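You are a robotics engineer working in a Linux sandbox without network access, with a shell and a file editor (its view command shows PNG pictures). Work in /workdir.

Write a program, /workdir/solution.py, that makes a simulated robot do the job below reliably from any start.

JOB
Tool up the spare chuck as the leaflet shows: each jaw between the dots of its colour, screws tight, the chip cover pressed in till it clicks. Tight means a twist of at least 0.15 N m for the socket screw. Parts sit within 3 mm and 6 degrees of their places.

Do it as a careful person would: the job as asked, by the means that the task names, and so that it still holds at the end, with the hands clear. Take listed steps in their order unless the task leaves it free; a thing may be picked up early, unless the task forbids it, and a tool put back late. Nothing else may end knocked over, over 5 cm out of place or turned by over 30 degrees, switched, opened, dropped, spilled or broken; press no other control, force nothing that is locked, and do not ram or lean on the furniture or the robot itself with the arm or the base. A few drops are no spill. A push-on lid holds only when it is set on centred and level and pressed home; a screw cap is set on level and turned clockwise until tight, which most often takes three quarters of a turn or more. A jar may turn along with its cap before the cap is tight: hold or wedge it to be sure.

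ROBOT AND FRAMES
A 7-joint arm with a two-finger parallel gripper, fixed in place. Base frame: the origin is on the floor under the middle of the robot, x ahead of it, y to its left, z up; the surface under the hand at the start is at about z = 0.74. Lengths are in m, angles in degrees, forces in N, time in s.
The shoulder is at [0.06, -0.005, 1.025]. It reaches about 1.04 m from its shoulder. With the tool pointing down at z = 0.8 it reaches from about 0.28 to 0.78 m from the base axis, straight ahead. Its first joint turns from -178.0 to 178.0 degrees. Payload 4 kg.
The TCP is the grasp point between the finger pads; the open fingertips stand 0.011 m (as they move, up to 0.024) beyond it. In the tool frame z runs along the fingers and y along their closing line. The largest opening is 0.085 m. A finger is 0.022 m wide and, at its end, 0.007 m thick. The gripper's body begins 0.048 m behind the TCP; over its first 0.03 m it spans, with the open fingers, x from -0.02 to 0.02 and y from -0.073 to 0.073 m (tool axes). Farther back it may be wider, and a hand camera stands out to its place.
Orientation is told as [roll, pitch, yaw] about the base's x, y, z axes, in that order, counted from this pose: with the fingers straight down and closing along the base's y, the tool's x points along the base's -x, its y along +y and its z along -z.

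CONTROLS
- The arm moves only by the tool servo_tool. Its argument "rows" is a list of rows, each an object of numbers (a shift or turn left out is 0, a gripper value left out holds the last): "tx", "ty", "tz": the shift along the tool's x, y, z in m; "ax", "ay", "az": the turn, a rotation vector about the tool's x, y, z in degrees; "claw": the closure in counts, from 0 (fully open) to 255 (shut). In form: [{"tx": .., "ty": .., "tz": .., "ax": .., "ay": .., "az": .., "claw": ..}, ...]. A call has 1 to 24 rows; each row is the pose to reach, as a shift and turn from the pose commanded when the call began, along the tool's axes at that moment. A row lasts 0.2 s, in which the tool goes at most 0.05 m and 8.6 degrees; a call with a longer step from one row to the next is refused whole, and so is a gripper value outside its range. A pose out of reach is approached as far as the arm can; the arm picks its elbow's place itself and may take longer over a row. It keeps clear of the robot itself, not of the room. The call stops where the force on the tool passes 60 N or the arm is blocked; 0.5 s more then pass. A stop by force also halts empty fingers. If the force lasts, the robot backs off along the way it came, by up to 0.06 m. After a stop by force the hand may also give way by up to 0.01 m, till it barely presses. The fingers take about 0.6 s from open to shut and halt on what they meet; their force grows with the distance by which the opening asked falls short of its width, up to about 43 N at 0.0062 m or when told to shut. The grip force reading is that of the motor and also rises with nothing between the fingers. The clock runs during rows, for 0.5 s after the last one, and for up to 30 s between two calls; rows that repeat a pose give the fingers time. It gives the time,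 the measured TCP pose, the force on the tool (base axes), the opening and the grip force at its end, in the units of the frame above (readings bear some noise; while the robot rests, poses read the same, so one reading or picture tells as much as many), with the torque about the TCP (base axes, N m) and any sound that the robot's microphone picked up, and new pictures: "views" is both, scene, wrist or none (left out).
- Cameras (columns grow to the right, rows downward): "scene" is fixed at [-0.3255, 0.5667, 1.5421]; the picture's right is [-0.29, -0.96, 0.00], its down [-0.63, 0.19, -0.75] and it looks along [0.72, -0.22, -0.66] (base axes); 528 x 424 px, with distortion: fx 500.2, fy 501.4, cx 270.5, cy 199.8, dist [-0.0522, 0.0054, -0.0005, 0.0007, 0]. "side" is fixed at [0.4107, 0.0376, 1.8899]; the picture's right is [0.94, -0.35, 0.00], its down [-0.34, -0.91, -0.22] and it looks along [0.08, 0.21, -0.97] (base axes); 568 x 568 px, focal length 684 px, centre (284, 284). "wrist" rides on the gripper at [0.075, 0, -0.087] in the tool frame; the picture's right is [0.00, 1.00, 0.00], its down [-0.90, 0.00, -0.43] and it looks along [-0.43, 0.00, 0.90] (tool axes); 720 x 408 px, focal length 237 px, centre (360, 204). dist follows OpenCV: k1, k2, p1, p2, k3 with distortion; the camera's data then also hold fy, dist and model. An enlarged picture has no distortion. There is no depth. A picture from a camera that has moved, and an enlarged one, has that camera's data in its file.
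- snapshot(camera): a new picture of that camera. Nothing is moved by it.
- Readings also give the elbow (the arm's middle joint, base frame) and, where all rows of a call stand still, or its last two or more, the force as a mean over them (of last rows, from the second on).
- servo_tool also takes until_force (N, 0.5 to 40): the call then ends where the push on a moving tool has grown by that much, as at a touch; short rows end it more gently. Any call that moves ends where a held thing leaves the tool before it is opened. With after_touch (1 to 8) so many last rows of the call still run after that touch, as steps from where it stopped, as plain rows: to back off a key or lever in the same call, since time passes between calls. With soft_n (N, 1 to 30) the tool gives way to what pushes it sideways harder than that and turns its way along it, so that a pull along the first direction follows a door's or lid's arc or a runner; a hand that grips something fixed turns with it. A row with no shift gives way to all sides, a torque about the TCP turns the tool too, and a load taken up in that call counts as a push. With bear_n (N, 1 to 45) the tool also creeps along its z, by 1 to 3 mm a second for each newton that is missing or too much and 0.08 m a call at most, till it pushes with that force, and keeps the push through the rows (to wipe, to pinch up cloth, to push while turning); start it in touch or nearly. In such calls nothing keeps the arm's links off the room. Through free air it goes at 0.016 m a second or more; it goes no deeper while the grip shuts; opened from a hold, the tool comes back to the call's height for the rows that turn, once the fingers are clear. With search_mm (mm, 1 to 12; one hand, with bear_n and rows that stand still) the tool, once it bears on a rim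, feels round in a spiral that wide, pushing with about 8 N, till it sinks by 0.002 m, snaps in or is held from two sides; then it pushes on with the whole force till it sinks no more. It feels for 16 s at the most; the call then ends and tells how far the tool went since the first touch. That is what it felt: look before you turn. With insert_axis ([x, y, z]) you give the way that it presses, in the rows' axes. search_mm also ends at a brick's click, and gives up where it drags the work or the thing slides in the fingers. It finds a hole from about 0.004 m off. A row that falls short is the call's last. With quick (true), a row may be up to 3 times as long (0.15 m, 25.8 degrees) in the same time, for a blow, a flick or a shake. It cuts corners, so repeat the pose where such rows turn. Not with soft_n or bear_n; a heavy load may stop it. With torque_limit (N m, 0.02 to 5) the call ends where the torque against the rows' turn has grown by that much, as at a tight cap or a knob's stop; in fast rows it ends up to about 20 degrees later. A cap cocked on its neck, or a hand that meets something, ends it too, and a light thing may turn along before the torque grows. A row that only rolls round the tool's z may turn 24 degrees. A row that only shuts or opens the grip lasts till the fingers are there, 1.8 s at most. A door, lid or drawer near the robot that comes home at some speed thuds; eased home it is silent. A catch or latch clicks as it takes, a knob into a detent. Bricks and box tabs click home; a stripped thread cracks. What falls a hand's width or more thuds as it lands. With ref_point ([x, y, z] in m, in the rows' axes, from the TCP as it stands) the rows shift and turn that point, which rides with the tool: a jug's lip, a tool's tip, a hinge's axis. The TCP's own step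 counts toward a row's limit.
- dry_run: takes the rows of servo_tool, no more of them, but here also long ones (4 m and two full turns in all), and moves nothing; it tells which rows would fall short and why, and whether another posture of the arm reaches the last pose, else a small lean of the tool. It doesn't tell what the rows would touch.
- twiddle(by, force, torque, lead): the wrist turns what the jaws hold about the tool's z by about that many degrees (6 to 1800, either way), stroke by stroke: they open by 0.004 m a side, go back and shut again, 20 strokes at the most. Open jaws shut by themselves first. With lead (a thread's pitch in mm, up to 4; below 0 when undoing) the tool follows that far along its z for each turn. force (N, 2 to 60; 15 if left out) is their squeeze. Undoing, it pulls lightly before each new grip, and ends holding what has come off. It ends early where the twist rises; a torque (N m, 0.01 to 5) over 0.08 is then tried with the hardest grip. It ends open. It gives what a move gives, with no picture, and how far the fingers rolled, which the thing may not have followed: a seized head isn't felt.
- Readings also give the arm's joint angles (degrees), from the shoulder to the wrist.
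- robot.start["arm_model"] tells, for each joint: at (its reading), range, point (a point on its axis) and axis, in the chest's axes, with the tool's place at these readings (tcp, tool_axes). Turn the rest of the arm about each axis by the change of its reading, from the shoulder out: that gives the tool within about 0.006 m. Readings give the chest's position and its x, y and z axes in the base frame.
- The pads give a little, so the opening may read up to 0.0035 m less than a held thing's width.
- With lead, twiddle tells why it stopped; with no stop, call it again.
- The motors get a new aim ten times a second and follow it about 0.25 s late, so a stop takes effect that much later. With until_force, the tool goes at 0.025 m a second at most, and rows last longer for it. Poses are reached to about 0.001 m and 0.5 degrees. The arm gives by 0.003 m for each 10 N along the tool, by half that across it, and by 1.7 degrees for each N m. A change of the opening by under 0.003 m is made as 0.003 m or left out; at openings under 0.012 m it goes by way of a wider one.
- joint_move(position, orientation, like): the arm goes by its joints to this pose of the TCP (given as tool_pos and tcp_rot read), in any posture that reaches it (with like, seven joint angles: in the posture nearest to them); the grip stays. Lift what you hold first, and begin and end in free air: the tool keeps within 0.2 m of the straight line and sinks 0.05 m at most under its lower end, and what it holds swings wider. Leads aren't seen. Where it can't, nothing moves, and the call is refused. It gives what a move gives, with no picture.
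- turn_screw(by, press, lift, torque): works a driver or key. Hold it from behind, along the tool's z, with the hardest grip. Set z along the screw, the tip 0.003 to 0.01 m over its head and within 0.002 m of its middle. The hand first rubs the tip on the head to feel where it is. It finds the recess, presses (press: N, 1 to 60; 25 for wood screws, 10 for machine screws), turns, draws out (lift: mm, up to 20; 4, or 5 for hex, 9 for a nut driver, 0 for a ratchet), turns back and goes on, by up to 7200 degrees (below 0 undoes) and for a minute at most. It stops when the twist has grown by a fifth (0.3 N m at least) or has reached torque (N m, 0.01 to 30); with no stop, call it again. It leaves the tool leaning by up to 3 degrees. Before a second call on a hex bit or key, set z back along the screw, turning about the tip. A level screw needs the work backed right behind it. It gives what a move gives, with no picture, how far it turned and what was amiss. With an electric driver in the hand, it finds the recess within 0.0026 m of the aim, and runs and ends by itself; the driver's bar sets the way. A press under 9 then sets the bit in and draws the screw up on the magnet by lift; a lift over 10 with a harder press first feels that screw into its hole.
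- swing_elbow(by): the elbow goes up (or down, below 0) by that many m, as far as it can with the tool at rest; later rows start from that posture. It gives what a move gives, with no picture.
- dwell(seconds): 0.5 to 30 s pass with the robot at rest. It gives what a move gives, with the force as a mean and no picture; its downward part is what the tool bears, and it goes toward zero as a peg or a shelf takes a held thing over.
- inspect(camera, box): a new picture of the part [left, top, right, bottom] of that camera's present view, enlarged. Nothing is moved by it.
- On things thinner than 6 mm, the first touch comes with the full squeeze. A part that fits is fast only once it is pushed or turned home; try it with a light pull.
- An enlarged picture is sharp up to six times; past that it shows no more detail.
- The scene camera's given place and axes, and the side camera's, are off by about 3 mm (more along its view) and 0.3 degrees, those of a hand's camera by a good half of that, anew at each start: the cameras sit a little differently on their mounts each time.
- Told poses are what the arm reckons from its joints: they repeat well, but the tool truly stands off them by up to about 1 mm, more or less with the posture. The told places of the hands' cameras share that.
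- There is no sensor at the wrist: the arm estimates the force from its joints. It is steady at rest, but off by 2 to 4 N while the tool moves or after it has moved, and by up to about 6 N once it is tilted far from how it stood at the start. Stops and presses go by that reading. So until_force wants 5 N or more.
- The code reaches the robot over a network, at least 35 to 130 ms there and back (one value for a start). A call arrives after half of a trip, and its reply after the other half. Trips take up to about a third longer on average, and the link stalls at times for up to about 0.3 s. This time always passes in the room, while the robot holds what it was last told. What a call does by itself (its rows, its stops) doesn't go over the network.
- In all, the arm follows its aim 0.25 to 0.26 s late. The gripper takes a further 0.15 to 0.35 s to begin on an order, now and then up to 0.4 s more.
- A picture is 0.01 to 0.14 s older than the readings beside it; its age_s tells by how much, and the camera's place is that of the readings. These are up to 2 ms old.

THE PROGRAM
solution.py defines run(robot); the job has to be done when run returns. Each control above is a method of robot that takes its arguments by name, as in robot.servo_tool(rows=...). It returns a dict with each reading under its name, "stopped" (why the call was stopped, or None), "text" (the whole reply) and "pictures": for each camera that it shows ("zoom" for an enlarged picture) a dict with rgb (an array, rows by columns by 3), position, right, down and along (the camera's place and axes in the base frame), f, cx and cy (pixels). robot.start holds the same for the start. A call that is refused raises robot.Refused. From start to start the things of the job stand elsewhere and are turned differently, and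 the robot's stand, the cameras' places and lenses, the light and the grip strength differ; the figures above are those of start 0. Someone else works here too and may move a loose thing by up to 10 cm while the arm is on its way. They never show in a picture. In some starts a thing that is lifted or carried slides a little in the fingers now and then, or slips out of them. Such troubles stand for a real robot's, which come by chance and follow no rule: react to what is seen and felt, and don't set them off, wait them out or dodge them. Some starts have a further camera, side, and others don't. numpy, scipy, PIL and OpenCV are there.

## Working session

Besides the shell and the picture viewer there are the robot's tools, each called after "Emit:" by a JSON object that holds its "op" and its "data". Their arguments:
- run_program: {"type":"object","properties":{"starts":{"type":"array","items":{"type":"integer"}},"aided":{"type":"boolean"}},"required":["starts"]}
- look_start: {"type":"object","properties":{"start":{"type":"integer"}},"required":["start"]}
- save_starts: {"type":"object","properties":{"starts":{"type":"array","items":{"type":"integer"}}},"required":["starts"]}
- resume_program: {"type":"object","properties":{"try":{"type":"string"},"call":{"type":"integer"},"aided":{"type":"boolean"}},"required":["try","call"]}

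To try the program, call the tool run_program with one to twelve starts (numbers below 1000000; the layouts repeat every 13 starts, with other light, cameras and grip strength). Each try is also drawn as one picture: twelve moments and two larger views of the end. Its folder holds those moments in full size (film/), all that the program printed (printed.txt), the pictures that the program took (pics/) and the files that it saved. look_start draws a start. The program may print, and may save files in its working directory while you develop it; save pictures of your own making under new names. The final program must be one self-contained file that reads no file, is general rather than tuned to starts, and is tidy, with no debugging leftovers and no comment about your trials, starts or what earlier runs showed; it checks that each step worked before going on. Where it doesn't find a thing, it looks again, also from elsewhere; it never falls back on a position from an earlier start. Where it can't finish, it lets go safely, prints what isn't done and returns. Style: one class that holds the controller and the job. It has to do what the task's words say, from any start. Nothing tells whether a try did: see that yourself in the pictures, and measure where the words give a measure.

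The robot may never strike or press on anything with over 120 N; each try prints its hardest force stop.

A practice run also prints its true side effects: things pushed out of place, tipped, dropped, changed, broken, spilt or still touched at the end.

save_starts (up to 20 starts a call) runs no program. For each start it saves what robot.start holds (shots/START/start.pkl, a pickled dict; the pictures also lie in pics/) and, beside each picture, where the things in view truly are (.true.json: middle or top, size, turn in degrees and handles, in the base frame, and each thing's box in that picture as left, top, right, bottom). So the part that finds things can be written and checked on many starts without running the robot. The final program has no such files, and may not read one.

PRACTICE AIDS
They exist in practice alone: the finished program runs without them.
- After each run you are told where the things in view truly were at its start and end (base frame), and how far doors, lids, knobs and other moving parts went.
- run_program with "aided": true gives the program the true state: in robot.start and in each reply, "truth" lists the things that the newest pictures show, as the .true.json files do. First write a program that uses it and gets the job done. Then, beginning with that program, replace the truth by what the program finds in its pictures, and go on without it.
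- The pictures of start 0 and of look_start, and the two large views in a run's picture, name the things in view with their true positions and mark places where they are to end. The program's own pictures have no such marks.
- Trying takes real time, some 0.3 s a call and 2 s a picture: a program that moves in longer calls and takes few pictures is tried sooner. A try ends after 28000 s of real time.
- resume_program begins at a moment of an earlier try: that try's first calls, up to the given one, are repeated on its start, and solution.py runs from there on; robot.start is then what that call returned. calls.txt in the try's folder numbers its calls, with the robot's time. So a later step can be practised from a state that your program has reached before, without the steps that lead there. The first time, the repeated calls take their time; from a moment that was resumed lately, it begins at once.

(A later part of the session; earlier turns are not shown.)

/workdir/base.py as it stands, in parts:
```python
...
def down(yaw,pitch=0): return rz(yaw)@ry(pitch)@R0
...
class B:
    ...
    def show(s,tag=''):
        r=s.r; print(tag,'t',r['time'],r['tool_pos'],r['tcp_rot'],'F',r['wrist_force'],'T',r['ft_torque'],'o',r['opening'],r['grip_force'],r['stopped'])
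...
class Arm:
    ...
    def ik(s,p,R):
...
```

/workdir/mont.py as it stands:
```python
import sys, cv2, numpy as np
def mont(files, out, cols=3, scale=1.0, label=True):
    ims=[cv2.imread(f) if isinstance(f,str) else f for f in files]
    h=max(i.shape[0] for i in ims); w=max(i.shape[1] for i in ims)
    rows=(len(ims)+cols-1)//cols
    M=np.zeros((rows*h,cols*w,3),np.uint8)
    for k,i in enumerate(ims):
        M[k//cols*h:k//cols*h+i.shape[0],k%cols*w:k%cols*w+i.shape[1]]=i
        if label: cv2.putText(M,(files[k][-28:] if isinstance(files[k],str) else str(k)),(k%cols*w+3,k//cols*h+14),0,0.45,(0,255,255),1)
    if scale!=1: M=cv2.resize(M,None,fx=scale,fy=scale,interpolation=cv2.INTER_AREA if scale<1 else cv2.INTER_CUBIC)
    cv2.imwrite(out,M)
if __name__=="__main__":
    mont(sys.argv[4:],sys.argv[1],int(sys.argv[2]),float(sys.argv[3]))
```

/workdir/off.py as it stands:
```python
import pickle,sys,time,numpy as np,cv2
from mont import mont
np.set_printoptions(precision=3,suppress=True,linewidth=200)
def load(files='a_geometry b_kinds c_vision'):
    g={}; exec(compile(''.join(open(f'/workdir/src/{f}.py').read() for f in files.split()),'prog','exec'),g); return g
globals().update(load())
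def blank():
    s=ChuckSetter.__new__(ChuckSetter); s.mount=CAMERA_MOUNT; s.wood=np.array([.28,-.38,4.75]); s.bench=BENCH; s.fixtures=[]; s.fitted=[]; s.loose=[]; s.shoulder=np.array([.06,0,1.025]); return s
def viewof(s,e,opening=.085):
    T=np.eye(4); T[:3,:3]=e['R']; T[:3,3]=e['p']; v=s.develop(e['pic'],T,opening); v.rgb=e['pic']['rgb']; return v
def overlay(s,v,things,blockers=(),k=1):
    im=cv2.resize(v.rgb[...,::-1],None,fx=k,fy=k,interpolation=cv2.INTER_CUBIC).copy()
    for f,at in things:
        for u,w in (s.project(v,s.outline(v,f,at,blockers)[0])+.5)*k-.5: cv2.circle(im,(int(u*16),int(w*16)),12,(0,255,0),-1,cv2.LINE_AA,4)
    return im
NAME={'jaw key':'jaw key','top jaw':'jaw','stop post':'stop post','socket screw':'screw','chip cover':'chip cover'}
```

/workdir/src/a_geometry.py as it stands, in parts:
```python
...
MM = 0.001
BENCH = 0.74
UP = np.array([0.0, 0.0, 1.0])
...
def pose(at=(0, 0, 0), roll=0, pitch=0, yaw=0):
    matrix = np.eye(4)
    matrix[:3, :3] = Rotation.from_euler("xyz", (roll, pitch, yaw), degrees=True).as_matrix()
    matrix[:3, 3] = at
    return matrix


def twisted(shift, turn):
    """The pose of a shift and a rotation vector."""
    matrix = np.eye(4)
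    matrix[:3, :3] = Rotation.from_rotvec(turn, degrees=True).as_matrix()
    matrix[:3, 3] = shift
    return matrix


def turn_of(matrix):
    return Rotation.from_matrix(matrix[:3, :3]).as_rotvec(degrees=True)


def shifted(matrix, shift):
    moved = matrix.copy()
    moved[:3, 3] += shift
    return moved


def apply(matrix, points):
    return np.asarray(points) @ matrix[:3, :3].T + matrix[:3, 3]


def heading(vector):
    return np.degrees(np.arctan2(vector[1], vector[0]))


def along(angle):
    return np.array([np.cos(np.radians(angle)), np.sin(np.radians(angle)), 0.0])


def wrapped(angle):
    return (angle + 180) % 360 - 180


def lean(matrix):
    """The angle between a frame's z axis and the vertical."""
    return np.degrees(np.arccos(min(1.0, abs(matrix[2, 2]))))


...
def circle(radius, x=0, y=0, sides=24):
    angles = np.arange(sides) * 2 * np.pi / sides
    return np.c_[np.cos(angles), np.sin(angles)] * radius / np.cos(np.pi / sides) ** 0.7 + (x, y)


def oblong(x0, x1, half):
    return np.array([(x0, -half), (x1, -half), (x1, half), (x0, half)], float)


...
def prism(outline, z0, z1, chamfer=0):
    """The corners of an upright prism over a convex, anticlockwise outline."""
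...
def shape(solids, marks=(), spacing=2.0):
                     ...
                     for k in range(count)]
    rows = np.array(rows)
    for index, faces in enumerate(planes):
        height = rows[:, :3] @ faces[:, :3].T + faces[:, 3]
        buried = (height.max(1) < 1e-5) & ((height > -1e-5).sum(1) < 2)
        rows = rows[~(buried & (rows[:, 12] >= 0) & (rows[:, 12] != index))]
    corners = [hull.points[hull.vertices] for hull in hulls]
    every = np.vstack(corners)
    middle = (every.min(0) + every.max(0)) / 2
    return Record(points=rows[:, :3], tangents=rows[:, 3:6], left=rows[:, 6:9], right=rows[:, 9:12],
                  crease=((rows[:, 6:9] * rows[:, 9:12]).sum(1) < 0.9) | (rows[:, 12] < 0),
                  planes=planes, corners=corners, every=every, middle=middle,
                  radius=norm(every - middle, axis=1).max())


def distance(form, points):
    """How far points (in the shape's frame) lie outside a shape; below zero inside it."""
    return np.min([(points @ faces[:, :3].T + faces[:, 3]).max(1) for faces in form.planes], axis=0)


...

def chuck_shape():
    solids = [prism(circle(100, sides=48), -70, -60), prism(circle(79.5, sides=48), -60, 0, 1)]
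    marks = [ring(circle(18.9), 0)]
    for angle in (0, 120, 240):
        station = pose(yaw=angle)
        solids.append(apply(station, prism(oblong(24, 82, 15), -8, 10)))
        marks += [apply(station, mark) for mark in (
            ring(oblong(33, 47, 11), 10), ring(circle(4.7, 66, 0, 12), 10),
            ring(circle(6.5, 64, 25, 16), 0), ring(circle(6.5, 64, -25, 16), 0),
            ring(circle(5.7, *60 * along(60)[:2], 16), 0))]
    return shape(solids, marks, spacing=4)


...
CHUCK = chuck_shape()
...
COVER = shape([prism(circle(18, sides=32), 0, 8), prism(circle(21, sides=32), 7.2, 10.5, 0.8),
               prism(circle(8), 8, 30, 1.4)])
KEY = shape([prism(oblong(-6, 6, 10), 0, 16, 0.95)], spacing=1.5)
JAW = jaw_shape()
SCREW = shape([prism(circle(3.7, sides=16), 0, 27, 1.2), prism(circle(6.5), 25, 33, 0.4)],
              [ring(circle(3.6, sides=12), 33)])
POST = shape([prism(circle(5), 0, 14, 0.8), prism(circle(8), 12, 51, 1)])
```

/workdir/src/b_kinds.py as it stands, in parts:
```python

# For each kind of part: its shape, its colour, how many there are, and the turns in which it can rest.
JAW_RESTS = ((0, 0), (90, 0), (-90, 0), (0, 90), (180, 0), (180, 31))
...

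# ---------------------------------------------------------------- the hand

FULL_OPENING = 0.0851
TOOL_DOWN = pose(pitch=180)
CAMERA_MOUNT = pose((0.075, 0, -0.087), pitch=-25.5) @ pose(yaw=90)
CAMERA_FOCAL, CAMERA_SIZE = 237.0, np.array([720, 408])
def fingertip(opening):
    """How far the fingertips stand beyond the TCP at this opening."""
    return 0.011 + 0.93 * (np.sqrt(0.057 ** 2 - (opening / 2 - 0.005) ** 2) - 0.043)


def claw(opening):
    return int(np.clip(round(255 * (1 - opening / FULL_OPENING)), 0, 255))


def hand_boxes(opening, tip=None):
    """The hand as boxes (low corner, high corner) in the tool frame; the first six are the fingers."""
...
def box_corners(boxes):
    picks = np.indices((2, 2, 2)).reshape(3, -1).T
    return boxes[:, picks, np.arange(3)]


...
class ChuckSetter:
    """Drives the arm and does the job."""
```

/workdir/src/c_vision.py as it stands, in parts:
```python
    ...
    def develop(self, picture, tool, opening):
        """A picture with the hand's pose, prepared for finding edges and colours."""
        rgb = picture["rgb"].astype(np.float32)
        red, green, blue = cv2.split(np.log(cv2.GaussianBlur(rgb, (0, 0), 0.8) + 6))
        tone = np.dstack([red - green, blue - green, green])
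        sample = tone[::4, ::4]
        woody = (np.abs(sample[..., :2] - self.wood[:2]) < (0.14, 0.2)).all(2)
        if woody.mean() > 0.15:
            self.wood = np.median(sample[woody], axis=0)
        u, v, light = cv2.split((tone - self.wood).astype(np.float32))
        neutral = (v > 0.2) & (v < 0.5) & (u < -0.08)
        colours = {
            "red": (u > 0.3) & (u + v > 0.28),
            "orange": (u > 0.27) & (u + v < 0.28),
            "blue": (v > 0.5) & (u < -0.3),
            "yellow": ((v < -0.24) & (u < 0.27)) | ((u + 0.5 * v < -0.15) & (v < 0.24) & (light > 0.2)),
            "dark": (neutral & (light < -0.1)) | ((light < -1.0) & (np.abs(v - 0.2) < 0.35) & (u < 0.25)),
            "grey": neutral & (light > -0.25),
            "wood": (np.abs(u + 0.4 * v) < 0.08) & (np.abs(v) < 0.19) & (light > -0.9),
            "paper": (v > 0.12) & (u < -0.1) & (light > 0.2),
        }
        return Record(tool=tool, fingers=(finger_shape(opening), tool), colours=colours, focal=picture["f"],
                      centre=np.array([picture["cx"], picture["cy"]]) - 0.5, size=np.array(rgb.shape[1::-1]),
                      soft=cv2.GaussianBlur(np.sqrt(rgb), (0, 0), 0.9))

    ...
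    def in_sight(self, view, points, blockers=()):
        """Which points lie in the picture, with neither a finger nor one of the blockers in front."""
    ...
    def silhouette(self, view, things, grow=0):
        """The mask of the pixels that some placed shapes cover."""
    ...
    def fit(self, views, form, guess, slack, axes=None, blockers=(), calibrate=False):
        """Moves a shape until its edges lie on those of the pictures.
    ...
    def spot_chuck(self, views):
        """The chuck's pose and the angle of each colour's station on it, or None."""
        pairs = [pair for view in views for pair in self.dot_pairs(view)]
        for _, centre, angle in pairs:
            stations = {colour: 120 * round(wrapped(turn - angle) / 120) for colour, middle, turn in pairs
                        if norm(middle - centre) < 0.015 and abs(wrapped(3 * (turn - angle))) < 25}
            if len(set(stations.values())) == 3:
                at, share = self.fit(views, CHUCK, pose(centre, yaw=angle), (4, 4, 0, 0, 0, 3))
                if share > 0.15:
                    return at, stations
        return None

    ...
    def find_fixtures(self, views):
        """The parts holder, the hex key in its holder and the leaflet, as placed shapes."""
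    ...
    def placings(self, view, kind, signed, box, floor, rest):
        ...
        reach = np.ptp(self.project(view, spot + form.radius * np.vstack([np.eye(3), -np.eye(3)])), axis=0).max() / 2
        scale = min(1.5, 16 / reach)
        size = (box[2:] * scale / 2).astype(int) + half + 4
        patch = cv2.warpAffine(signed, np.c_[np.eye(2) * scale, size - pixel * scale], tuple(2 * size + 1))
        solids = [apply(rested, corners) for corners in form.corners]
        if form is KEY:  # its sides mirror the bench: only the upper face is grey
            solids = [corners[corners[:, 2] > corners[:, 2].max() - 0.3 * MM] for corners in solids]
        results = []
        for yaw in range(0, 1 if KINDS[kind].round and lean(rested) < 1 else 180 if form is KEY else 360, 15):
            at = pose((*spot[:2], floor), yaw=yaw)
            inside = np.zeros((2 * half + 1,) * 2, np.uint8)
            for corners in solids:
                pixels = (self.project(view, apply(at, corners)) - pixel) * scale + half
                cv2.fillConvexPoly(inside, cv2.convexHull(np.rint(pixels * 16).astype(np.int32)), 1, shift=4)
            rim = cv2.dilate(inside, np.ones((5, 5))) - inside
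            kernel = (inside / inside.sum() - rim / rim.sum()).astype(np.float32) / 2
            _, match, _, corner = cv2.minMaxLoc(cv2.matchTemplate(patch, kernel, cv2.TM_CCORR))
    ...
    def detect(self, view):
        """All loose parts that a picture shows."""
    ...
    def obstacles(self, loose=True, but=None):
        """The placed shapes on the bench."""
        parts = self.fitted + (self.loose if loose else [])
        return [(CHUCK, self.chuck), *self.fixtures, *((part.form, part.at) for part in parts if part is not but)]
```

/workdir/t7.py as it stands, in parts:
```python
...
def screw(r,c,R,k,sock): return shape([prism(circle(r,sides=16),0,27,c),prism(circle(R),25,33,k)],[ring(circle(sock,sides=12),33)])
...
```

View /workdir/pics/tmp.png

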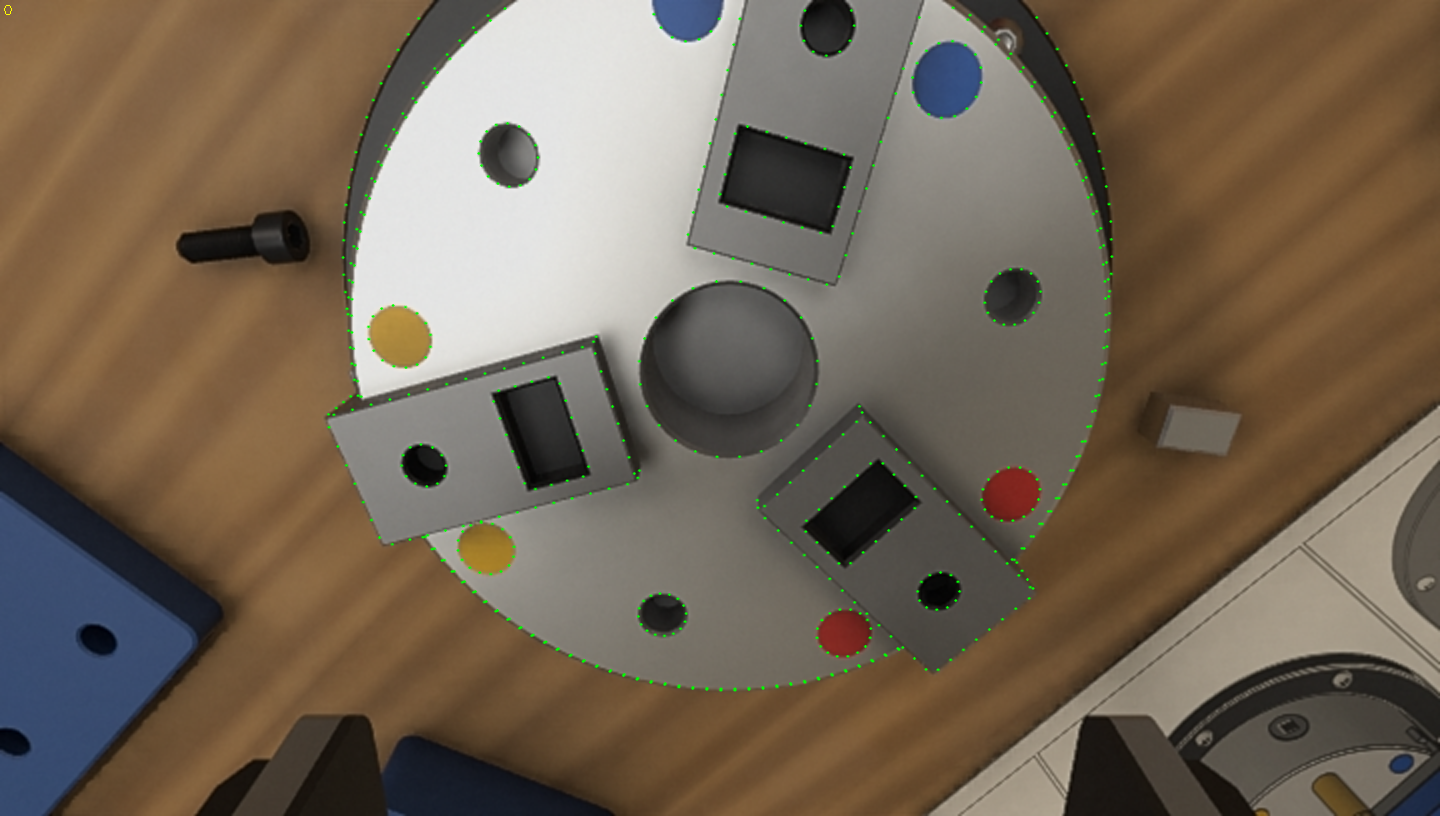

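```bash
cd /workdir; python3 - <<'E'
s=open('src/a_geometry.py').read()
s=s.replace("prism(circle(100, sides=48), -70, -60)","prism(circle(100, sides=48), -70, -58)").replace("oblong(24, 82, 15)","oblong(24, 81.8, 15)").replace("oblong(33, 47, 11)","oblong(32.9, 47.1, 11)")
open('src/a_geometry.py','w').write(s)
s=open('src/c_vision.py').read()
s=s.replace("woody.mean() > 0.15","woody.mean() > 0.06")
open('src/c_vision.py','w').write(s)
s=open('src/b_kinds.py').read()
a=s.index('# For each kind'); b=s.index('# ---------------------------------------------------------------- the hand')
s=s[:a]+'''# A kind of part: its shape and colour; the turns (roll, pitch) in which it can rest, the usual one first;
# the turns that leave it the same; its seat at a station of the chuck; how far it slides in (mm);
# and its grips: the axis pinched (None: any across z), the width, the spot and how far the tips pass it (mm).
ANY_YAW = [(0, 0, yaw) for yaw in range(0, 360, 15)]
JAW_TRAITS = dict(
    form=JAW, rests=((0, 0), (90, 0), (-90, 0), (0, 90), (180, 0), (180, 31)), same=[(0, 0, 0)],
    seat=pose((0.066, 0, 0.01)), stroke=9,
    grips=((1, 30, (-22, 0, 22), (11, 6)), (0, 24, (-28, 0, 29), (7, 3)), (0, 54, (-13, 0, 10), (5, 1)),
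           (1, 30, (-8, 0, 9), (6, 2))))
KINDS = {
    "chip cover": Record(form=COVER, colour="dark", rests=((0, 0), (180, 0), (0, 125)), same=ANY_YAW,
                         seat=pose((0, 0, -0.008)), stroke=8, grips=((None, 16, (0, 0, 23), (7, 3, 0)),)),
    "jaw key": Record(form=KEY, colour="grey", rests=((0, 0), (90, 0), (0, 90)),
                      same=list(product((0, 180), (0,), (0, 180))), seat=pose((0.04, 0, 0.003)), stroke=7,
                      grips=[(axis, width, (0, 0, z), (3.5, 1.5, -0.5)) for z in (12, 4, 8)
                             for axis, width in ((1, 20), (0, 12))]),
    "red jaw": Record(colour="red", **JAW_TRAITS),
    "blue jaw": Record(colour="blue", **JAW_TRAITS),
    "yellow jaw": Record(colour="yellow", **JAW_TRAITS),
    "screw": Record(form=SCREW, colour="dark", rests=((0, 83), (180, 0)), same=ANY_YAW,
                    seat=pose((0.066, 0, 0.0095)), stroke=18.5, grips=((None, 14, (0, 0, 29), (6, 3, 0.5, -1.5)),)),
    "stop post": Record(form=POST, colour="yellow", rests=((0, 0), (0, 90), (180, 0)), same=ANY_YAW,
                        seat=pose((0.03, 0.052, -0.012)), stroke=12,
                        grips=((None, 16, (0, 0, 38), (10, 4, 0, -2)),)),
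}
TILTS = (0, 7, -7, 14, -14, 22, -22, 32, -32, 42, -42, 52, -52, 62, -62)
TIGHT = 0.15  # N m


'''+s[b:]
s=s.replace('''    """Drives the arm and does the job."""
''','''    """Drives the arm and does the job. A step that goes wrong raises RuntimeError and is tried again."""

    def __init__(self, robot):
        self.robot = robot
        self.reply = self.tool = None
        self.read(robot.start)
        model = robot.start["arm_model"]
        shoulder, elbow, wrist = np.array(model["point"])[[1, 3, 5]]
        self.shoulder = shoulder @ np.array(robot.start["chest axes"]) + robot.start["chest position"]
        self.links = norm(elbow - shoulder), norm(wrist - elbow), norm(model["tcp"] - wrist)
        self.mount = CAMERA_MOUNT
        self.wood = np.array([0.28, -0.38, 4.75])  # log of red / green, of blue / green and of green
        self.bench = BENCH
        self.chuck = self.stations = None
        self.fixtures, self.fitted, self.loose = [], [], []
        self.held = None
        self.failed = []  # tool poses from which a pick did not work
''')
open('src/b_kinds.py','w').write(s)
s=open('src/c_vision.py').read()
s=s.replace("KINDS[kind].round and lean(rested) < 1","KINDS[kind].same is ANY_YAW and lean(rested) < 1")
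open('src/c_vision.py','w').write(s)
E
cat > src/d_motion.py <<'E'

    # ------------------------------------------------------------ the arm

    def read(self, reply):
        self.reply = reply
        self.tool = pose(reply["tool_pos"], *reply["tcp_rot"]) @ TOOL_DOWN
        return reply

    def joints(self, tools):
        """Joint angles with the elbow on top, for one tool pose or many, and whether the arm is at ease there."""
        upper, fore, hand = self.links
        tools = np.reshape(tools, (-1, 4, 4))
        wrist = tools[:, :3, 3] - hand * tools[:, :3, 2] - self.shoulder
        span = norm(wrist, axis=1)
        bend = np.arccos(((span ** 2 - upper ** 2 - fore ** 2) / (2 * upper * fore)).clip(-1, 1))
        lift = np.arccos(wrist[:, 2] / span) - np.arctan2(fore * np.sin(bend), upper + fore * np.cos(bend))
        base = np.arctan2(wrist[:, 1], wrist[:, 0])
        forearm = Rotation.from_euler("ZY", np.c_[base, lift + bend]).as_matrix()
        rest = forearm.transpose(0, 2, 1) @ tools[:, :3, :3]
        angles = np.degrees(np.c_[base, lift, 0 * base, bend, -np.arctan2(rest[:, 1, 2], rest[:, 0, 2]),
                                  np.arccos(rest[:, 2, 2].clip(-1, 1)), np.arctan2(rest[:, 2, 1], rest[:, 2, 0])])
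        low, high = (-165, -100, -1, 20, -100, 18, -160), (165, 110, 1, 138, 100, 110, 160)
        return angles, ((angles > low) & (angles < high)).all(1)

    def posture(self, angles):
        """The tool pose at these joint angles, with the elbow on top."""
        base, lift, _, bend, roll, nod, turn = angles
        frame = pose(self.shoulder, pitch=lift, yaw=base)
        upper, fore, hand = (length * UP for length in self.links)
        frame = frame @ pose(upper, pitch=bend) @ pose(fore, pitch=nod, yaw=-roll)
        return frame @ pose(hand, yaw=180 - turn)

    def within_reach(self, tool, inward=0.0):
        """The pose, drawn toward the robot by this much, or by as much as the arm needs to reach it."""
        wrist = tool[:3, 3] - self.links[2] * tool[:3, 2] - self.shoulder
        longest = np.sqrt(max(0.04, (0.98 * sum(self.links[:2])) ** 2 - wrist[2] ** 2))
        return shifted(tool, -along(heading(wrist)) * max(inward, norm(wrist[:2]) - longest))

    def send(self, poses, claws=None, start=None, **options):
        """One servo call through these poses. start is the pose last commanded, where that is known."""
        back = inv(self.tool if start is None else start)
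        rows = [dict(zip(("tx", "ty", "tz", "ax", "ay", "az"), np.r_[step[:3, 3], turn_of(step)].tolist()))
                for step in back @ np.array(poses)]
        for index, counts in (claws or {}).items():
            rows[index]["claw"] = counts
        return self.read(self.robot.servo_tool(rows=rows, **options))

    def follow(self, corners, step=0.045, opening=None, **options):
        """Moves along straight lines through these poses and comes to rest. False if it was stopped."""
        path, start = [self.tool], self.tool
        for corner in corners:
            first = path[-1]
            move = inv(first) @ corner
            count = int(max(norm(move[:3, 3]) / step, norm(turn_of(move)) / 8.3)) + 1
            path += [first @ twisted(move[:3, 3] * k / count, turn_of(move) * k / count) for k in range(1, count + 1)]
        path = path[1:] + path[-1:]
        for index in range(0, len(path), 21):
            stretch = path[index:index + 21]
            if self.send(stretch, None if opening is None else {0: claw(opening)}, start, **options)["stopped"]:
                return False
            start = stretch[-1]
        return True

    def set_fingers(self, opening):
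        self.send([self.tool], {0: claw(opening)})
        return self.reply["opening"]

    def ease(self):
        """Takes the push off whatever the tool bears on."""
        for _ in range(3):
            push = self.reply["wrist_force"][2]
            if push < 6:
                return
            self.follow([shifted(self.tool, UP * min(0.008, (push - 2) * 0.4 * MM))])

    # ------------------------------------------------------------ keeping clear

    @staticmethod
    def room(tool, boxes, things):
        """The gap between the hand's boxes and some placed shapes, up to 0.03 m."""
        centres, halves = boxes.mean(1), np.ptp(boxes, axis=1) / 2
        corners = apply(tool, box_corners(boxes))
        gap = 0.03
        for form, at in things:
            into_hand = inv(tool) @ at
            near = norm((np.abs(apply(into_hand, form.middle) - centres) - halves).clip(0), axis=1) < form.radius + gap
            if near.any():
                points = apply(into_hand, form.points)[:, None]
                gap = min(gap, (np.abs(points - centres[near]) - halves[near]).max(2).min(),
                          distance(form, apply(inv(at), corners[near].reshape(-1, 3))).min())
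        return gap

    def burden(self, opening=None):
        """The boxes of the hand and of what it holds."""
        boxes = hand_boxes(self.reply["opening"] if opening is None else opening)
        if self.held is None:
            return boxes
        corners = apply(self.held.hold, self.held.form.every)
        return np.vstack([boxes, [(corners.min(0), corners.max(0))]])

    def route(self, goal, boxes):
        """Poses that lead to the goal: up, across on a way that is free of the known things, and down."""
        things = self.obstacles()
        corners = box_corners(boxes).reshape(-1, 3)
        best = (-1, None)
        for level, inward in sorted(product((0.06, 0.09, 0.115, 0.14, 0.18, 0.29), (0, 0.08, 0.16)), key=sum):
            ends = [self.within_reach(shifted(end, UP * max(0, self.bench + level - apply(end, corners)[:, 2].min())),
                                      inward) for end in (self.tool, goal)]
            first, last = self.joints(ends)[0]
            first[6] += 360 * round((self.reply["joint angles"][6] - first[6]) / 360)
            fine = [self.posture(first + (last - first) * share) for share in np.linspace(0, 1, 9)]
            steps = [inv(a) @ b for a, b in zip(fine, fine[1:])]
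            count = int(8 * max(max(norm(step[:3, 3]) / 0.042, norm(turn_of(step)) / 7.9) for step in steps)) + 1
            path = []
            for share in np.linspace(0, 1, count + 1):
                tool = self.posture(first + (last - first) * share)
                tool[2, 3] = (1 - share) * ends[0][2, 3] + share * ends[1][2, 3]
                tool[2, 3] += max(0, self.bench + level - apply(tool, corners)[:, 2].min())
                path.append(self.within_reach(tool))
            gap = min(self.room(tool, boxes, things) for tool in path)
            for end, top in ((self.tool, path[0]), (goal, path[-1])):
                legs = [shifted(end, (top - end)[:3, 3] * share) for share in (0.15, 0.3, 0.5, 0.75)]
                if min(self.room(tool, boxes, things) for tool in legs) < min(0.004, self.room(end, boxes, things) - MM):
                    gap = min(gap, 0)
            best = max(best, (gap, path), key=lambda option: option[0])
            if gap > 0.018:
                break
        if best[0] < 0.003:
            raise RuntimeError("there is no free way for the hand")
        moves = [tool for tool, before in zip(best[1], [self.tool] + best[1]) if np.abs(tool - before).max() > MM]
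        return moves + [goal]

    def go(self, goal, opening=None):
        """Travels to a pose in free air."""
        if abs(self.reply["joint angles"][2]) > 15:
            self.read(self.robot.swing_elbow(by=0.3))
        widest = None if opening is None else max(opening, self.reply["opening"])
        arrived = self.follow(self.route(goal, self.burden(widest)), opening=opening)
        self.check_hold()
        if not arrived or norm((self.tool - goal)[:3, 3]) > 0.006 or norm(turn_of(inv(goal) @ self.tool)) > 3:
            raise RuntimeError("the arm did not arrive: " + str(self.reply["stopped"]))

    def align(self, goal, point):
        """Brings a point that rides with the tool exactly to its place, taking up the joints' play from one side."""
        lead = 0.002 * along(heading(goal[:3, 3] - self.shoulder) + 90) + 0.005 * UP
        self.follow([shifted(goal, lead)])
        for share in (0.5, 0):
            self.follow([shifted(self.tool, apply(goal, point) + share * lead - apply(self.tool, point))])

    # ------------------------------------------------------------ looking

    def picture(self, box):
        reply = self.robot.inspect(camera="wrist", box=[int(side) for side in box])
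        return self.develop(reply["pictures"]["zoom"], self.tool, self.reply["opening"])

    def look(self, point, radius):
        """An enlarged picture of what lies within a radius of a point."""
        local = apply(inv(self.tool @ self.mount), point)
        half = np.clip(CAMERA_FOCAL * radius / local[2], 34, 204) * CAMERA_SIZE / CAMERA_SIZE[1]
        centre = np.clip(local[:2] / local[2] * CAMERA_FOCAL + CAMERA_SIZE / 2, half, CAMERA_SIZE - half)
        return self.picture(np.r_[centre - half, centre + half])

    def view_from(self, point, height, yaw, offset=0.03):
        """Moves to where the camera sees a point from above, with the hand turned as near to this yaw as it can."""
        boxes, things = hand_boxes(FULL_OPENING), self.obstacles()
        for turn, rise in product(sorted(range(-180, 180, 20), key=abs), (0, 0.06)):
            tool = pose(point + (height + rise) * UP, yaw=yaw + turn) @ TOOL_DOWN @ pose((-offset, 0, 0))
            tool = self.within_reach(tool)
            if self.joints(tool)[1][0] and self.room(tool, boxes, things) > 0.02:
                return self.go(tool, FULL_OPENING)
        raise RuntimeError("there is no place to look from")

    def yaw(self):
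        """The hand's present turn about the vertical."""
        return heading(self.tool[:3, 1]) - 90

    def arc_pose(self, azimuth, radius=0.58, height=0.31):
        place = np.r_[self.shoulder[:2], self.bench + height] + radius * along(azimuth)
        return pose(place, yaw=azimuth - 90) @ TOOL_DOWN

    def sweep(self, azimuths, radius=0.58):
        """Pictures of the bench from a high arc round the robot."""
        views = []
        for azimuth in azimuths:
            self.go(self.arc_pose(azimuth, radius), FULL_OPENING)
            views.append(self.picture((130, 0, 630, 283)))
        return views

    def review(self, views):
        """Brings the list of loose parts up to date with some pictures; returns the parts that they show."""
        found = []
        for part in sorted((part for view in views for part in self.detect(view)), key=lambda part: -part.score):
            if all(norm(middle(part) - middle(other)) > 0.014 + 0.012 * (part.form is KEY) * (other.form is POST)
                   for other in found):
                found.append(part)
        blockers = self.obstacles(loose=False)

        def gone(part):
            if any(norm(middle(part) - middle(other)) < 0.014 for other in found):
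                return True
            shows = [view for view in views if self.in_sight(view, apply(part.at, part.form.every), blockers).all()]
            return any(view.colours["wood"][self.silhouette(view, [(part.form, part.at)])].mean() > 0.9
                       for view in shows)
        self.loose = found + [part for part in self.loose if not gone(part)]
        return found

    def survey(self):
        """Finds the chuck, the other fixed things and the parts, and calibrates the camera on the chuck."""
        scene = self.robot.start["pictures"]["scene"]
        watched = scene["position"] + scene["along"] * (BENCH - scene["position"][2]) / scene["along"][2]
        azimuths = heading(watched - self.shoulder) + np.arange(-48, 49, 16)
        azimuths = azimuths[::-1] if heading(self.tool[:3, 3]) > azimuths.mean() else azimuths
        first = self.arc_pose(azimuths[0])
        self.read(self.robot.joint_move(
            position=first[:3, 3].tolist(), orientation=[0, 0, float(wrapped(azimuths[0] - 90))],
            like=self.joints(first)[0][0].tolist()))
        views = self.sweep(azimuths)
        found = self.spot_chuck(views)
        if not found:
            views = self.sweep(range(-120, 121, 16), 0.55)
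            found = self.spot_chuck(views)
        if not found:
            raise RuntimeError("the chuck was not found")
        self.chuck, self.stations = found
        self.fixtures = self.find_fixtures(views)
        centre = self.chuck[:3, 3]
        near = []
        for turn, height in ((-130, 0.13), (-45, 0.09), (45, 0.13), (130, 0.09)):
            self.view_from(centre, height, heading(centre - self.shoulder) + 180 + turn, 0.04)
            near.append(self.look(centre, 0.075))
        for _ in range(2):
            self.chuck, share = self.fit(near, CHUCK, self.chuck, (2, 2, 1.5, 0, 0, 1), self.chuck, calibrate=True)
        if share < 0.25:
            raise RuntimeError("the chuck could not be measured")
        self.bench = self.chuck[2, 3] - 0.07
        self.fixtures = self.find_fixtures(views)
        self.review(views)
E
cat > src/e_job.py <<'E'

    # ------------------------------------------------------------ choosing a grasp

    @staticmethod
    def grasps(part):
        """Ways to take a part as it lies: (cost, tool pose, width, the spot pinched in the part's frame)."""
        for rank, (axis, width, spot, depths) in enumerate(KINDS[part.kind].grips):
            if axis is not None:
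                yaws = [heading(part.at[:3, axis])] if abs(part.at[2, axis]) < 0.3 else []
            elif lean(part.at) < 15:
                yaws = np.arange(0, 180, 15) + heading(part.at[:3, 1])
            else:
                yaws = [heading(part.at[:3, 2]) + 90]
            spot = np.array(spot) * MM
            for yaw, side, tilt in product(yaws, (-90, 90), TILTS):
                frame = pose(apply(part.at, spot), pitch=tilt, yaw=yaw + side) @ TOOL_DOWN
                for order, depth in enumerate(depths):
                    tool = shifted(frame, frame[:3, 2] * (depth * MM - fingertip(width * MM)))
                    yield 6 * rank + 7 * order + 0.4 * abs(tilt), tool, width * MM, spot

    def grasp_room(self, part, tool, width):
        """The cost of a grasp's tightness, and the opening to come in with; an endless cost if it is blocked."""
        others, tip = self.obstacles(but=part), fingertip(width)
        if apply(tool, box_corners(hand_boxes(width)))[..., 2].min() < self.bench + 1.2 * MM:
            return np.inf, None
        for extra, spare in ((0, 0.012), (12, 0.006)):
            boxes = hand_boxes(width + spare, tip)
            gap = self.room(tool, boxes, others)
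            if gap < 1.2 * MM or self.room(tool, boxes, [(part.form, part.at)]) < MM:
                continue
            ways = [tool @ pose((0, 0, -back)) for back in (0.015, 0.04, 0.08)]
            ways += [shifted(tool, UP * rise) for rise in (0.015, 0.035)]
            gap = min(gap, *(self.room(way, boxes, others) for way in ways))
            if gap > 1.2 * MM:
                return extra + 4 * max(0, 6 - gap / MM), width + spare
        return np.inf, None

    def release_room(self, part, tool, width):
        """The cost of the tightness where a part is let go; endless if the hand does not fit there."""
        boxes, others = hand_boxes(width + 0.005, fingertip(width)), self.obstacles(but=part)
        gap = apply(tool, box_corners(boxes))[..., 2].min() - self.bench
        for rise in (0, 0.015, 0.04):
            gap = min(gap, self.room(shifted(tool, UP * rise), boxes, others)) if gap > 0.8 * MM else gap
        return 3 * max(0, 4 - gap / MM) if gap > 0.8 * MM else np.inf

    def plan(self, part, places):
        """The best grasp that takes a part from where it lies to one of these poses, or None."""
        costs, tools, widths, spots = map(np.array, zip(*self.grasps(part)))
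        angles, fine = self.joints(tools)
        lifted, backed = tools.copy(), tools @ pose((0, 0, -0.08))
        lifted[:, 2, 3] += 0.035
        fine &= self.joints(lifted)[1] & self.joints(backed)[1]
        costs = costs + 0.04 * np.abs(angles[:, 6] - self.reply["joint angles"][6])
        for before in self.failed:
            costs += 40 * ((np.abs(tools - before)[:, :3, :3].max((1, 2)) < 0.5)
                           & (norm((tools - before)[:, :3, 3], axis=1) < 0.03))
        same = [pose(part.form.middle, *turn) @ pose(-part.form.middle) for turn in KINDS[part.kind].same]
        seats = np.array([place @ turn for place in places for turn in same])
        goals = seats @ inv(part.at) @ tools[:, None]
        picks, drops = np.nonzero(fine[:, None] & (goals[..., 2, 2] < -0.45) & (np.abs(goals[..., 2, 1]) < 0.3))
        goals = goals[picks, drops]
        if not len(goals):
            return None
        raised = goals.copy()
        raised[:, 2, 3] += 0.04
        there, fine = self.joints(goals)
        totals = (costs[picks] + 0.8 * np.degrees(np.arccos(-goals[:, 2, 2].clip(-1, 1)))
                  + 0.04 * np.abs(there[:, 6] - angles[picks, 6]) + 0.3 * (45 - there[:, 3]).clip(0))
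        totals[~(fine & self.joints(raised)[1])] = np.inf
        best, taking, leaving = Record(cost=np.inf), {}, {}
        for index in np.argsort(totals):
            if totals[index] >= best.cost or len(taking) + len(leaving) > (500 if best.cost < np.inf else 2500):
                break
            pick, key = picks[index], (goals[index].round(4) + 0.0).tobytes()
            if pick not in taking:
                taking[pick] = self.grasp_room(part, tools[pick], widths[pick])
            cost = totals[index] + taking[pick][0]
            if cost < best.cost:
                if key not in leaving:
                    leaving[key] = self.release_room(part, goals[index], widths[pick])
                if cost + leaving[key] < best.cost:
                    best = Record(cost=cost + leaving[key], part=part, tool=tools[pick], width=widths[pick],
                                  spot=spots[pick], opening=taking[pick][1], place=seats[drops[index]])
        return best if best.cost < np.inf else None

    # ------------------------------------------------------------ picking up

    def choose(self, kind, seat):
        """The grasp for the handiest loose part of a kind; looks round if none is known."""
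        centre = heading(self.chuck[:3, 3] - self.shoulder)
        for radius in (None, 0.58, 0.45, 0.64):
            if radius:
                self.review(self.sweep(centre + np.arange(-64, 65, 16) + 80 * (0.58 - radius), radius))
            parts = sorted((part for part in self.loose if part.kind == kind), key=lambda part: -part.score)
            plans = [plan for part in parts[:4] if (plan := self.plan(part, [seat]))]
            if plans:
                return min(plans, key=lambda plan: plan.cost - 40 * plan.part.score)
        raise RuntimeError("it cannot be taken as it lies" if parts else "it was not found")

    def fetch(self, kind, seat):
        """Looks closely at a part, grips it and lifts it. Returns the pose to which it is to be brought."""
        plan = self.choose(kind, seat)
        for _ in range(4):
            part = plan.part
            self.go(plan.tool @ pose((0, 0, -0.08)), plan.opening)
            seen = self.review([self.look(middle(part), 0.055)])
            if not any(other.kind == kind and norm(middle(other) - middle(part)) < 0.02 for other in seen):
                self.loose = [other for other in self.loose if other is not part]
                self.failed.append(plan.tool)
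                seen = self.review([self.look(middle(part), 0.14)])
            plans = [plan for other in seen if other.kind == kind and (plan := self.plan(other, [seat]))]
            plan = min(plans, key=lambda plan: plan.cost + 500 * norm(middle(plan.part) - middle(part)), default=None)
            if plan is None:
                plan = self.choose(kind, seat)
                continue
            step = inv(self.tool) @ plan.tool
            if norm(middle(plan.part) - middle(part)) < 0.02 and norm(step[:2, 3]) < 0.02 and norm(turn_of(step)) < 25:
                return self.grip(plan)
        raise RuntimeError("it could not be seen well enough to take it")

    def grip(self, plan):
        part, above = plan.part, plan.tool @ pose((0, 0, -0.06))
        self.follow([above], opening=plan.opening)
        arrived = self.follow([plan.tool], 0.005, until_force=12)
        if not arrived or not -0.0045 < self.set_fingers(0) - plan.width < 0.0025:
            self.set_fingers(plan.opening)
            self.follow([above])
            self.failed.append(plan.tool)
            raise RuntimeError("the fingers did not get hold of it")
        error = (inv(plan.tool) @ self.tool)[:3, 3] * (1, 0, 1)
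        part.hold = shifted(inv(plan.tool) @ part.at, -error)
        part.width, part.spot = plan.width, plan.spot
        self.held = part
        self.loose = [other for other in self.loose if other is not part]
        self.follow([shifted(self.tool, 0.035 * UP)], 0.012)
        self.check_hold()
        return plan.place

    def check_hold(self):
        """Raises if the held part has left the fingers, and notes where to look for it."""
        if self.held is not None and self.reply["opening"] < self.held.width - 0.0055:
            self.lost, self.held = self.tool[:3, 3].copy(), None
            raise RuntimeError("it slipped out of the fingers")

    # ------------------------------------------------------------ putting in

    def measure_hold(self):
        """Sees how the held part really sits in the fingers."""
        part = self.held
        at = self.tool @ part.hold
        view = self.look(apply(at, part.form.middle), 0.8 * part.form.radius)
        axes = self.tool @ pose(apply(part.hold, part.spot))
        at, share = self.fit([view], part.form, at, (1, 0.3, 0.3, 0.5, 1.5, 0.5), axes)
        if share > 0.25:
            part.hold = inv(self.tool) @ at

    def measure_seat(self, place):
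        """The seat as the camera sees it from here, which takes the arm's own errors out."""
        part = self.held
        view = self.look(place[:3, 3] + 0.01 * UP, 0.06)
        blockers = [(other.form, other.at) for other in self.fitted] + [(part.form, self.tool @ part.hold)]
        chuck, share = self.fit([view], CHUCK, self.chuck, (0.7, 0.7, 0.2, 0, 0, 0.2), pose(place[:3, 3]), blockers)
        return chuck @ inv(self.chuck) @ place if share > 0.2 else place

    def tool_for(self, place):
        """The tool pose that brings the held part to a place; a round part keeps its turn."""
        part = self.held
        if KINDS[part.kind].same is ANY_YAW:
            move = turn_of(inv(place) @ self.tool @ part.hold)
            place = place @ pose(yaw=move[2])
        return place @ inv(part.hold)

    def insert(self, place):
        """Brings the held part over its seat and slides it in, feeling for the hole if it catches."""
        part = self.held
        stroke = KINDS[part.kind].stroke * MM
        self.go(shifted(place @ inv(part.hold), (stroke + 0.012) * UP))
        for _ in range(3):
            self.measure_hold()
            goal = self.tool_for(self.measure_seat(place))
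            self.align(shifted(goal, (stroke + 0.003) * UP), apply(inv(goal), place[:3, 3]))
            self.check_hold()
            drop = self.tool[2, 3] - goal[2, 3]
            self.follow([shifted(self.tool, -(drop + 0.001) * UP)], 0.004, until_force=8)
            if self.tool[2, 3] - goal[2, 3] > 0.004:
                self.read(self.robot.servo_tool(rows=[{}] * 3, bear_n=10, search_mm=4,
                                                insert_axis=(-self.tool[2, :3]).tolist()))
            self.check_hold()
            if self.tool[2, 3] - goal[2, 3] < 0.004:
                return
            self.follow([shifted(self.tool, 0.016 * UP)])
            self.check_hold()
        raise RuntimeError("it does not go in")

    def press_home(self):
        """Presses the held cover down until it clicks."""
        for force in (30, 36, 42):
            reply = self.read(self.robot.servo_tool(rows=[{}] * 15, bear_n=force,
                                                    insert_axis=(-self.tool[2, :3]).tolist()))
            if "snap" in reply["text"] or "click" in reply["text"]:
                return
        raise RuntimeError("it did not click")

    def let_go(self):
        """Opens the fingers a little and lifts them off the part, which is returned."""
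        part, self.held = self.held, None
        self.ease()
        part.at = self.tool @ part.hold
        self.set_fingers(part.width + 0.005)
        self.follow([shifted(self.tool, 0.04 * UP)], 0.015)
        return part

    def sits(self, form, place):
        """Whether a picture from above shows a shape at this place."""
        centre = apply(place, form.middle)
        self.view_from(centre, 0.1, self.yaw(), 0.01)
        blockers = [(other.form, other.at) for other in self.fitted if norm(middle(other) - centre) > 0.02]
        at, share = self.fit([self.look(centre, 0.03)], form, place, (1.2, 1.2, 0, 0, 0, 1.5),
                             blockers=blockers + [(CHUCK, self.chuck)])
        return share > 0.25 and norm(apply(at, form.middle) - centre) < 0.0015

    def fit_part(self, kind, seat):
        """Takes a part of this kind, puts it into its seat and sees that it sits."""
        place = self.fetch(kind, seat)
        self.insert(place)
        if kind == "chip cover":
            self.press_home()
        part = self.let_go()
        if not self.sits(part.form, seat):
            raise RuntimeError("it does not sit in its place")
        part.at = seat
        self.fitted.append(part)
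        return part

    # ------------------------------------------------------------ tightening

    def tighten(self, screw, station):
        """Runs a screw down with the fingers, in short strokes beside the jaw's step, until it is tight."""
        tip, wide, swing = fingertip(0.013), claw(0.019), 26
        axis = station @ pose((0.066, 0, 0.0293 + tip))
        hands = [pose((0.0045, 0, 0), yaw=yaw) @ TOOL_DOWN for yaw in (0, 180)]
        hand = min(hands, key=lambda hand: abs(self.joints(axis @ hand)[0][0, 6]))
        self.go(shifted(axis @ hand, 0.03 * UP), 0.021)
        self.align(shifted(axis @ hand, 0.016 * UP), apply(inv(hand), (0, 0, 0)))
        if not self.follow([shifted(self.tool, UP * (axis[2, 3] - self.tool[2, 3]))], 0.004, until_force=10):
            raise RuntimeError("the fingers do not get round the screw's head")
        last = 0

        def turn(*steps):
            """Each step is an angle to turn to or, in a list, a closure of the fingers. Returns the reply."""
            nonlocal last
            start, poses, claws = axis @ pose(yaw=last) @ hand, [], {}
            for step in steps:
                if isinstance(step, list):
                    claws[len(poses)] = step[0]
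                    angles = [last]
                else:
                    angles = np.linspace(last, step, int(abs(step - last) / 20) + 2)[1:]
                    last = step
                poses += [axis @ pose(yaw=angle) @ hand for angle in angles]
            if self.send(poses, claws, start, quick=True)["stopped"]:
                raise RuntimeError("turning was stopped: " + self.reply["stopped"])
            return self.reply

        def twist_at(angle):
            """The twist that the screw bears when the fingers have turned to this angle."""
            turn([wide], min(angle + 14, swing + 2), [255])
            loaded = turn(angle)["ft_torque"][2]
            return loaded - turn([wide])["ft_torque"][2]

        turn(swing)
        for _ in range(9):
            turn(*[[255], -swing, [wide], swing] * 3)
        angles = np.linspace(swing, -swing, 5)
        for _ in range(30):
            widths = [turn([wide], swing, [255])["opening"]] + [turn(angle)["opening"] for angle in angles[1:]]
            if max(widths - np.minimum.accumulate(widths)) > 0.5 * MM:  # the head stands and pries the fingers apart
                for lag in (9, 14, 4):
                    angle = np.clip((angles[np.argmin(widths)] - lag + 30) % 60 - 30, -swing - 1, swing - 2)
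                    if twist_at(angle) >= TIGHT:
                        turn(0)
                        self.follow([shifted(self.tool, 0.035 * UP)], 0.015)
                        screw.at = station @ pose((0.066, 0, 0.003))
                        if not self.sits(SCREW, screw.at):
                            raise RuntimeError("the screw is stuck above the jaw")
                        return
        turn([wide], 0)
        raise RuntimeError("the screw does not get tight")

    # ------------------------------------------------------------ the job

    def recover(self):
        """After a mishap: lets go of anything held, and gets the hand clear."""
        if self.held is not None:
            self.let_go()
        self.follow([self.within_reach(shifted(self.tool, 0.04 * UP))])

    def attempt(self, name, action, *arguments):
        """Does a step, again if it goes wrong. Returns its result; raises if it never works."""
        for _ in range(5):
            try:
                return action(*arguments)
            except (RuntimeError, self.robot.Refused) as trouble:
                reason = trouble
                print(f"{name}: {trouble}")
                self.recover()
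        raise RuntimeError(f"{name}: {reason}")

    def work(self):
        self.attempt("finding the chuck", self.survey)
        stations = {colour: self.chuck @ pose(yaw=angle) for colour, angle in self.stations.items()}
        self.attempt("chip cover", self.fit_part, "chip cover", self.chuck @ KINDS["chip cover"].seat)
        for step in ("jaw key", "jaw", "screw", "stop post"):
            for colour, station in stations.items():
                kind = f"{colour} jaw" if step == "jaw" else step
                part = self.attempt(f"{step} ({colour})", self.fit_part, kind, station @ KINDS[kind].seat)
                if step == "screw":
                    self.attempt(f"tightening ({colour})", self.tighten, part, station)
        self.view_from(self.chuck[:3, 3], 0.2, self.yaw())


def run(robot):
    ChuckSetter(robot).work()
E
python3 - <<'E'
s=open('/workdir/src/a_geometry.py').read()
s=s.replace('''def chuck_shape''','''def middle(part):
    return apply(part.at, part.form.middle)


def chuck_shape''').replace("    middle = (every.min(0) + every.max(0)) / 2","    centre = (every.min(0) + every.max(0)) / 2").replace("middle=middle,\n                  radius=norm(every - middle, axis=1)","middle=centre,\n                  radius=norm(every - centre, axis=1)")
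open('/workdir/src/a_geometry.py','w').write(s)
s=open('/workdir/src/c_vision.py').read()
s=s.replace("for colour, middle, turn in pairs\n                        if norm(middle - centre)","for colour, other, turn in pairs\n                        if norm(other - centre)")
s=s.replace("        return [(CHUCK, self.chuck), *self.fixtures, *((part.form, part.at) for part in parts if part is not but)]","""        fixed = [] if self.chuck is None else [(CHUCK, self.chuck), *self.fixtures]
        return fixed + [(part.form, part.at) for part in parts if part is not but]""")
open('/workdir/src/c_vision.py','w').write(s)
s=open('/workdir/off.py').read().replace("a_geometry b_kinds c_vision","a_geometry b_kinds c_vision d_motion e_job")
open('/workdir/off.py','w').write(s)
E
cat > t9.py <<'E'
from off import *
import base
st=pickle.load(open('shots/0/start.pkl','rb'))
class Rb: start=st
s=ChuckSetter(Rb); A=base.Arm(st); print(s.links,s.shoulder)
rng=np.random.default_rng(1)
for i in range(6):
    T=pose((rng.uniform(.35,.65),rng.uniform(-.3,.3),.85),pitch=rng.uniform(-40,40),yaw=rng.uniform(-180,180))@TOOL_DOWN
    q,ok=s.joints(T); print(q[0].round(),ok,A.ik(T[:3,3],T[:3,:3])[0][0].round(),np.abs(s.posture(q[0])-T).max().round(5))
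E
python3 t9.py
```

```text
(np.float64(0.4208132127203232), np.float64(0.31438080412137126), np.float64(0.30950014539576554)) [ 0.06  -0.005  1.025]
[ 21.  55.   0.  61. -18.  86. -35.] [ True] [ 21.  55.  -0.  62. -18.  86. -34.] 0.0
[-13.  42.  -0.  91.  -9.  73. 165.] [False] [-14.  42.  -0.  90.  -9.  73. 165.] 0.0
[ -24.   52.   -0.   65.   13.   80. -146.] [ True] [ -25.   53.   -0.   64.   13.   80. -145.] 0.0
[ 33.  26.   0. 118.  26.  28. 108.] [ True] [ 32.  26.   0. 119.  26.  28. 108.] 0.0
[ 13.  25.   0. 126.  39.  40.  49.] [ True] [ 11.  24.   0. 126.  39.  39.  50.] 0.0
[-14.  42.  -0.  83.   0.  56.   7.] [ True] [-14.  42.   0.  83.   0.  56.   7.] 0.0
```

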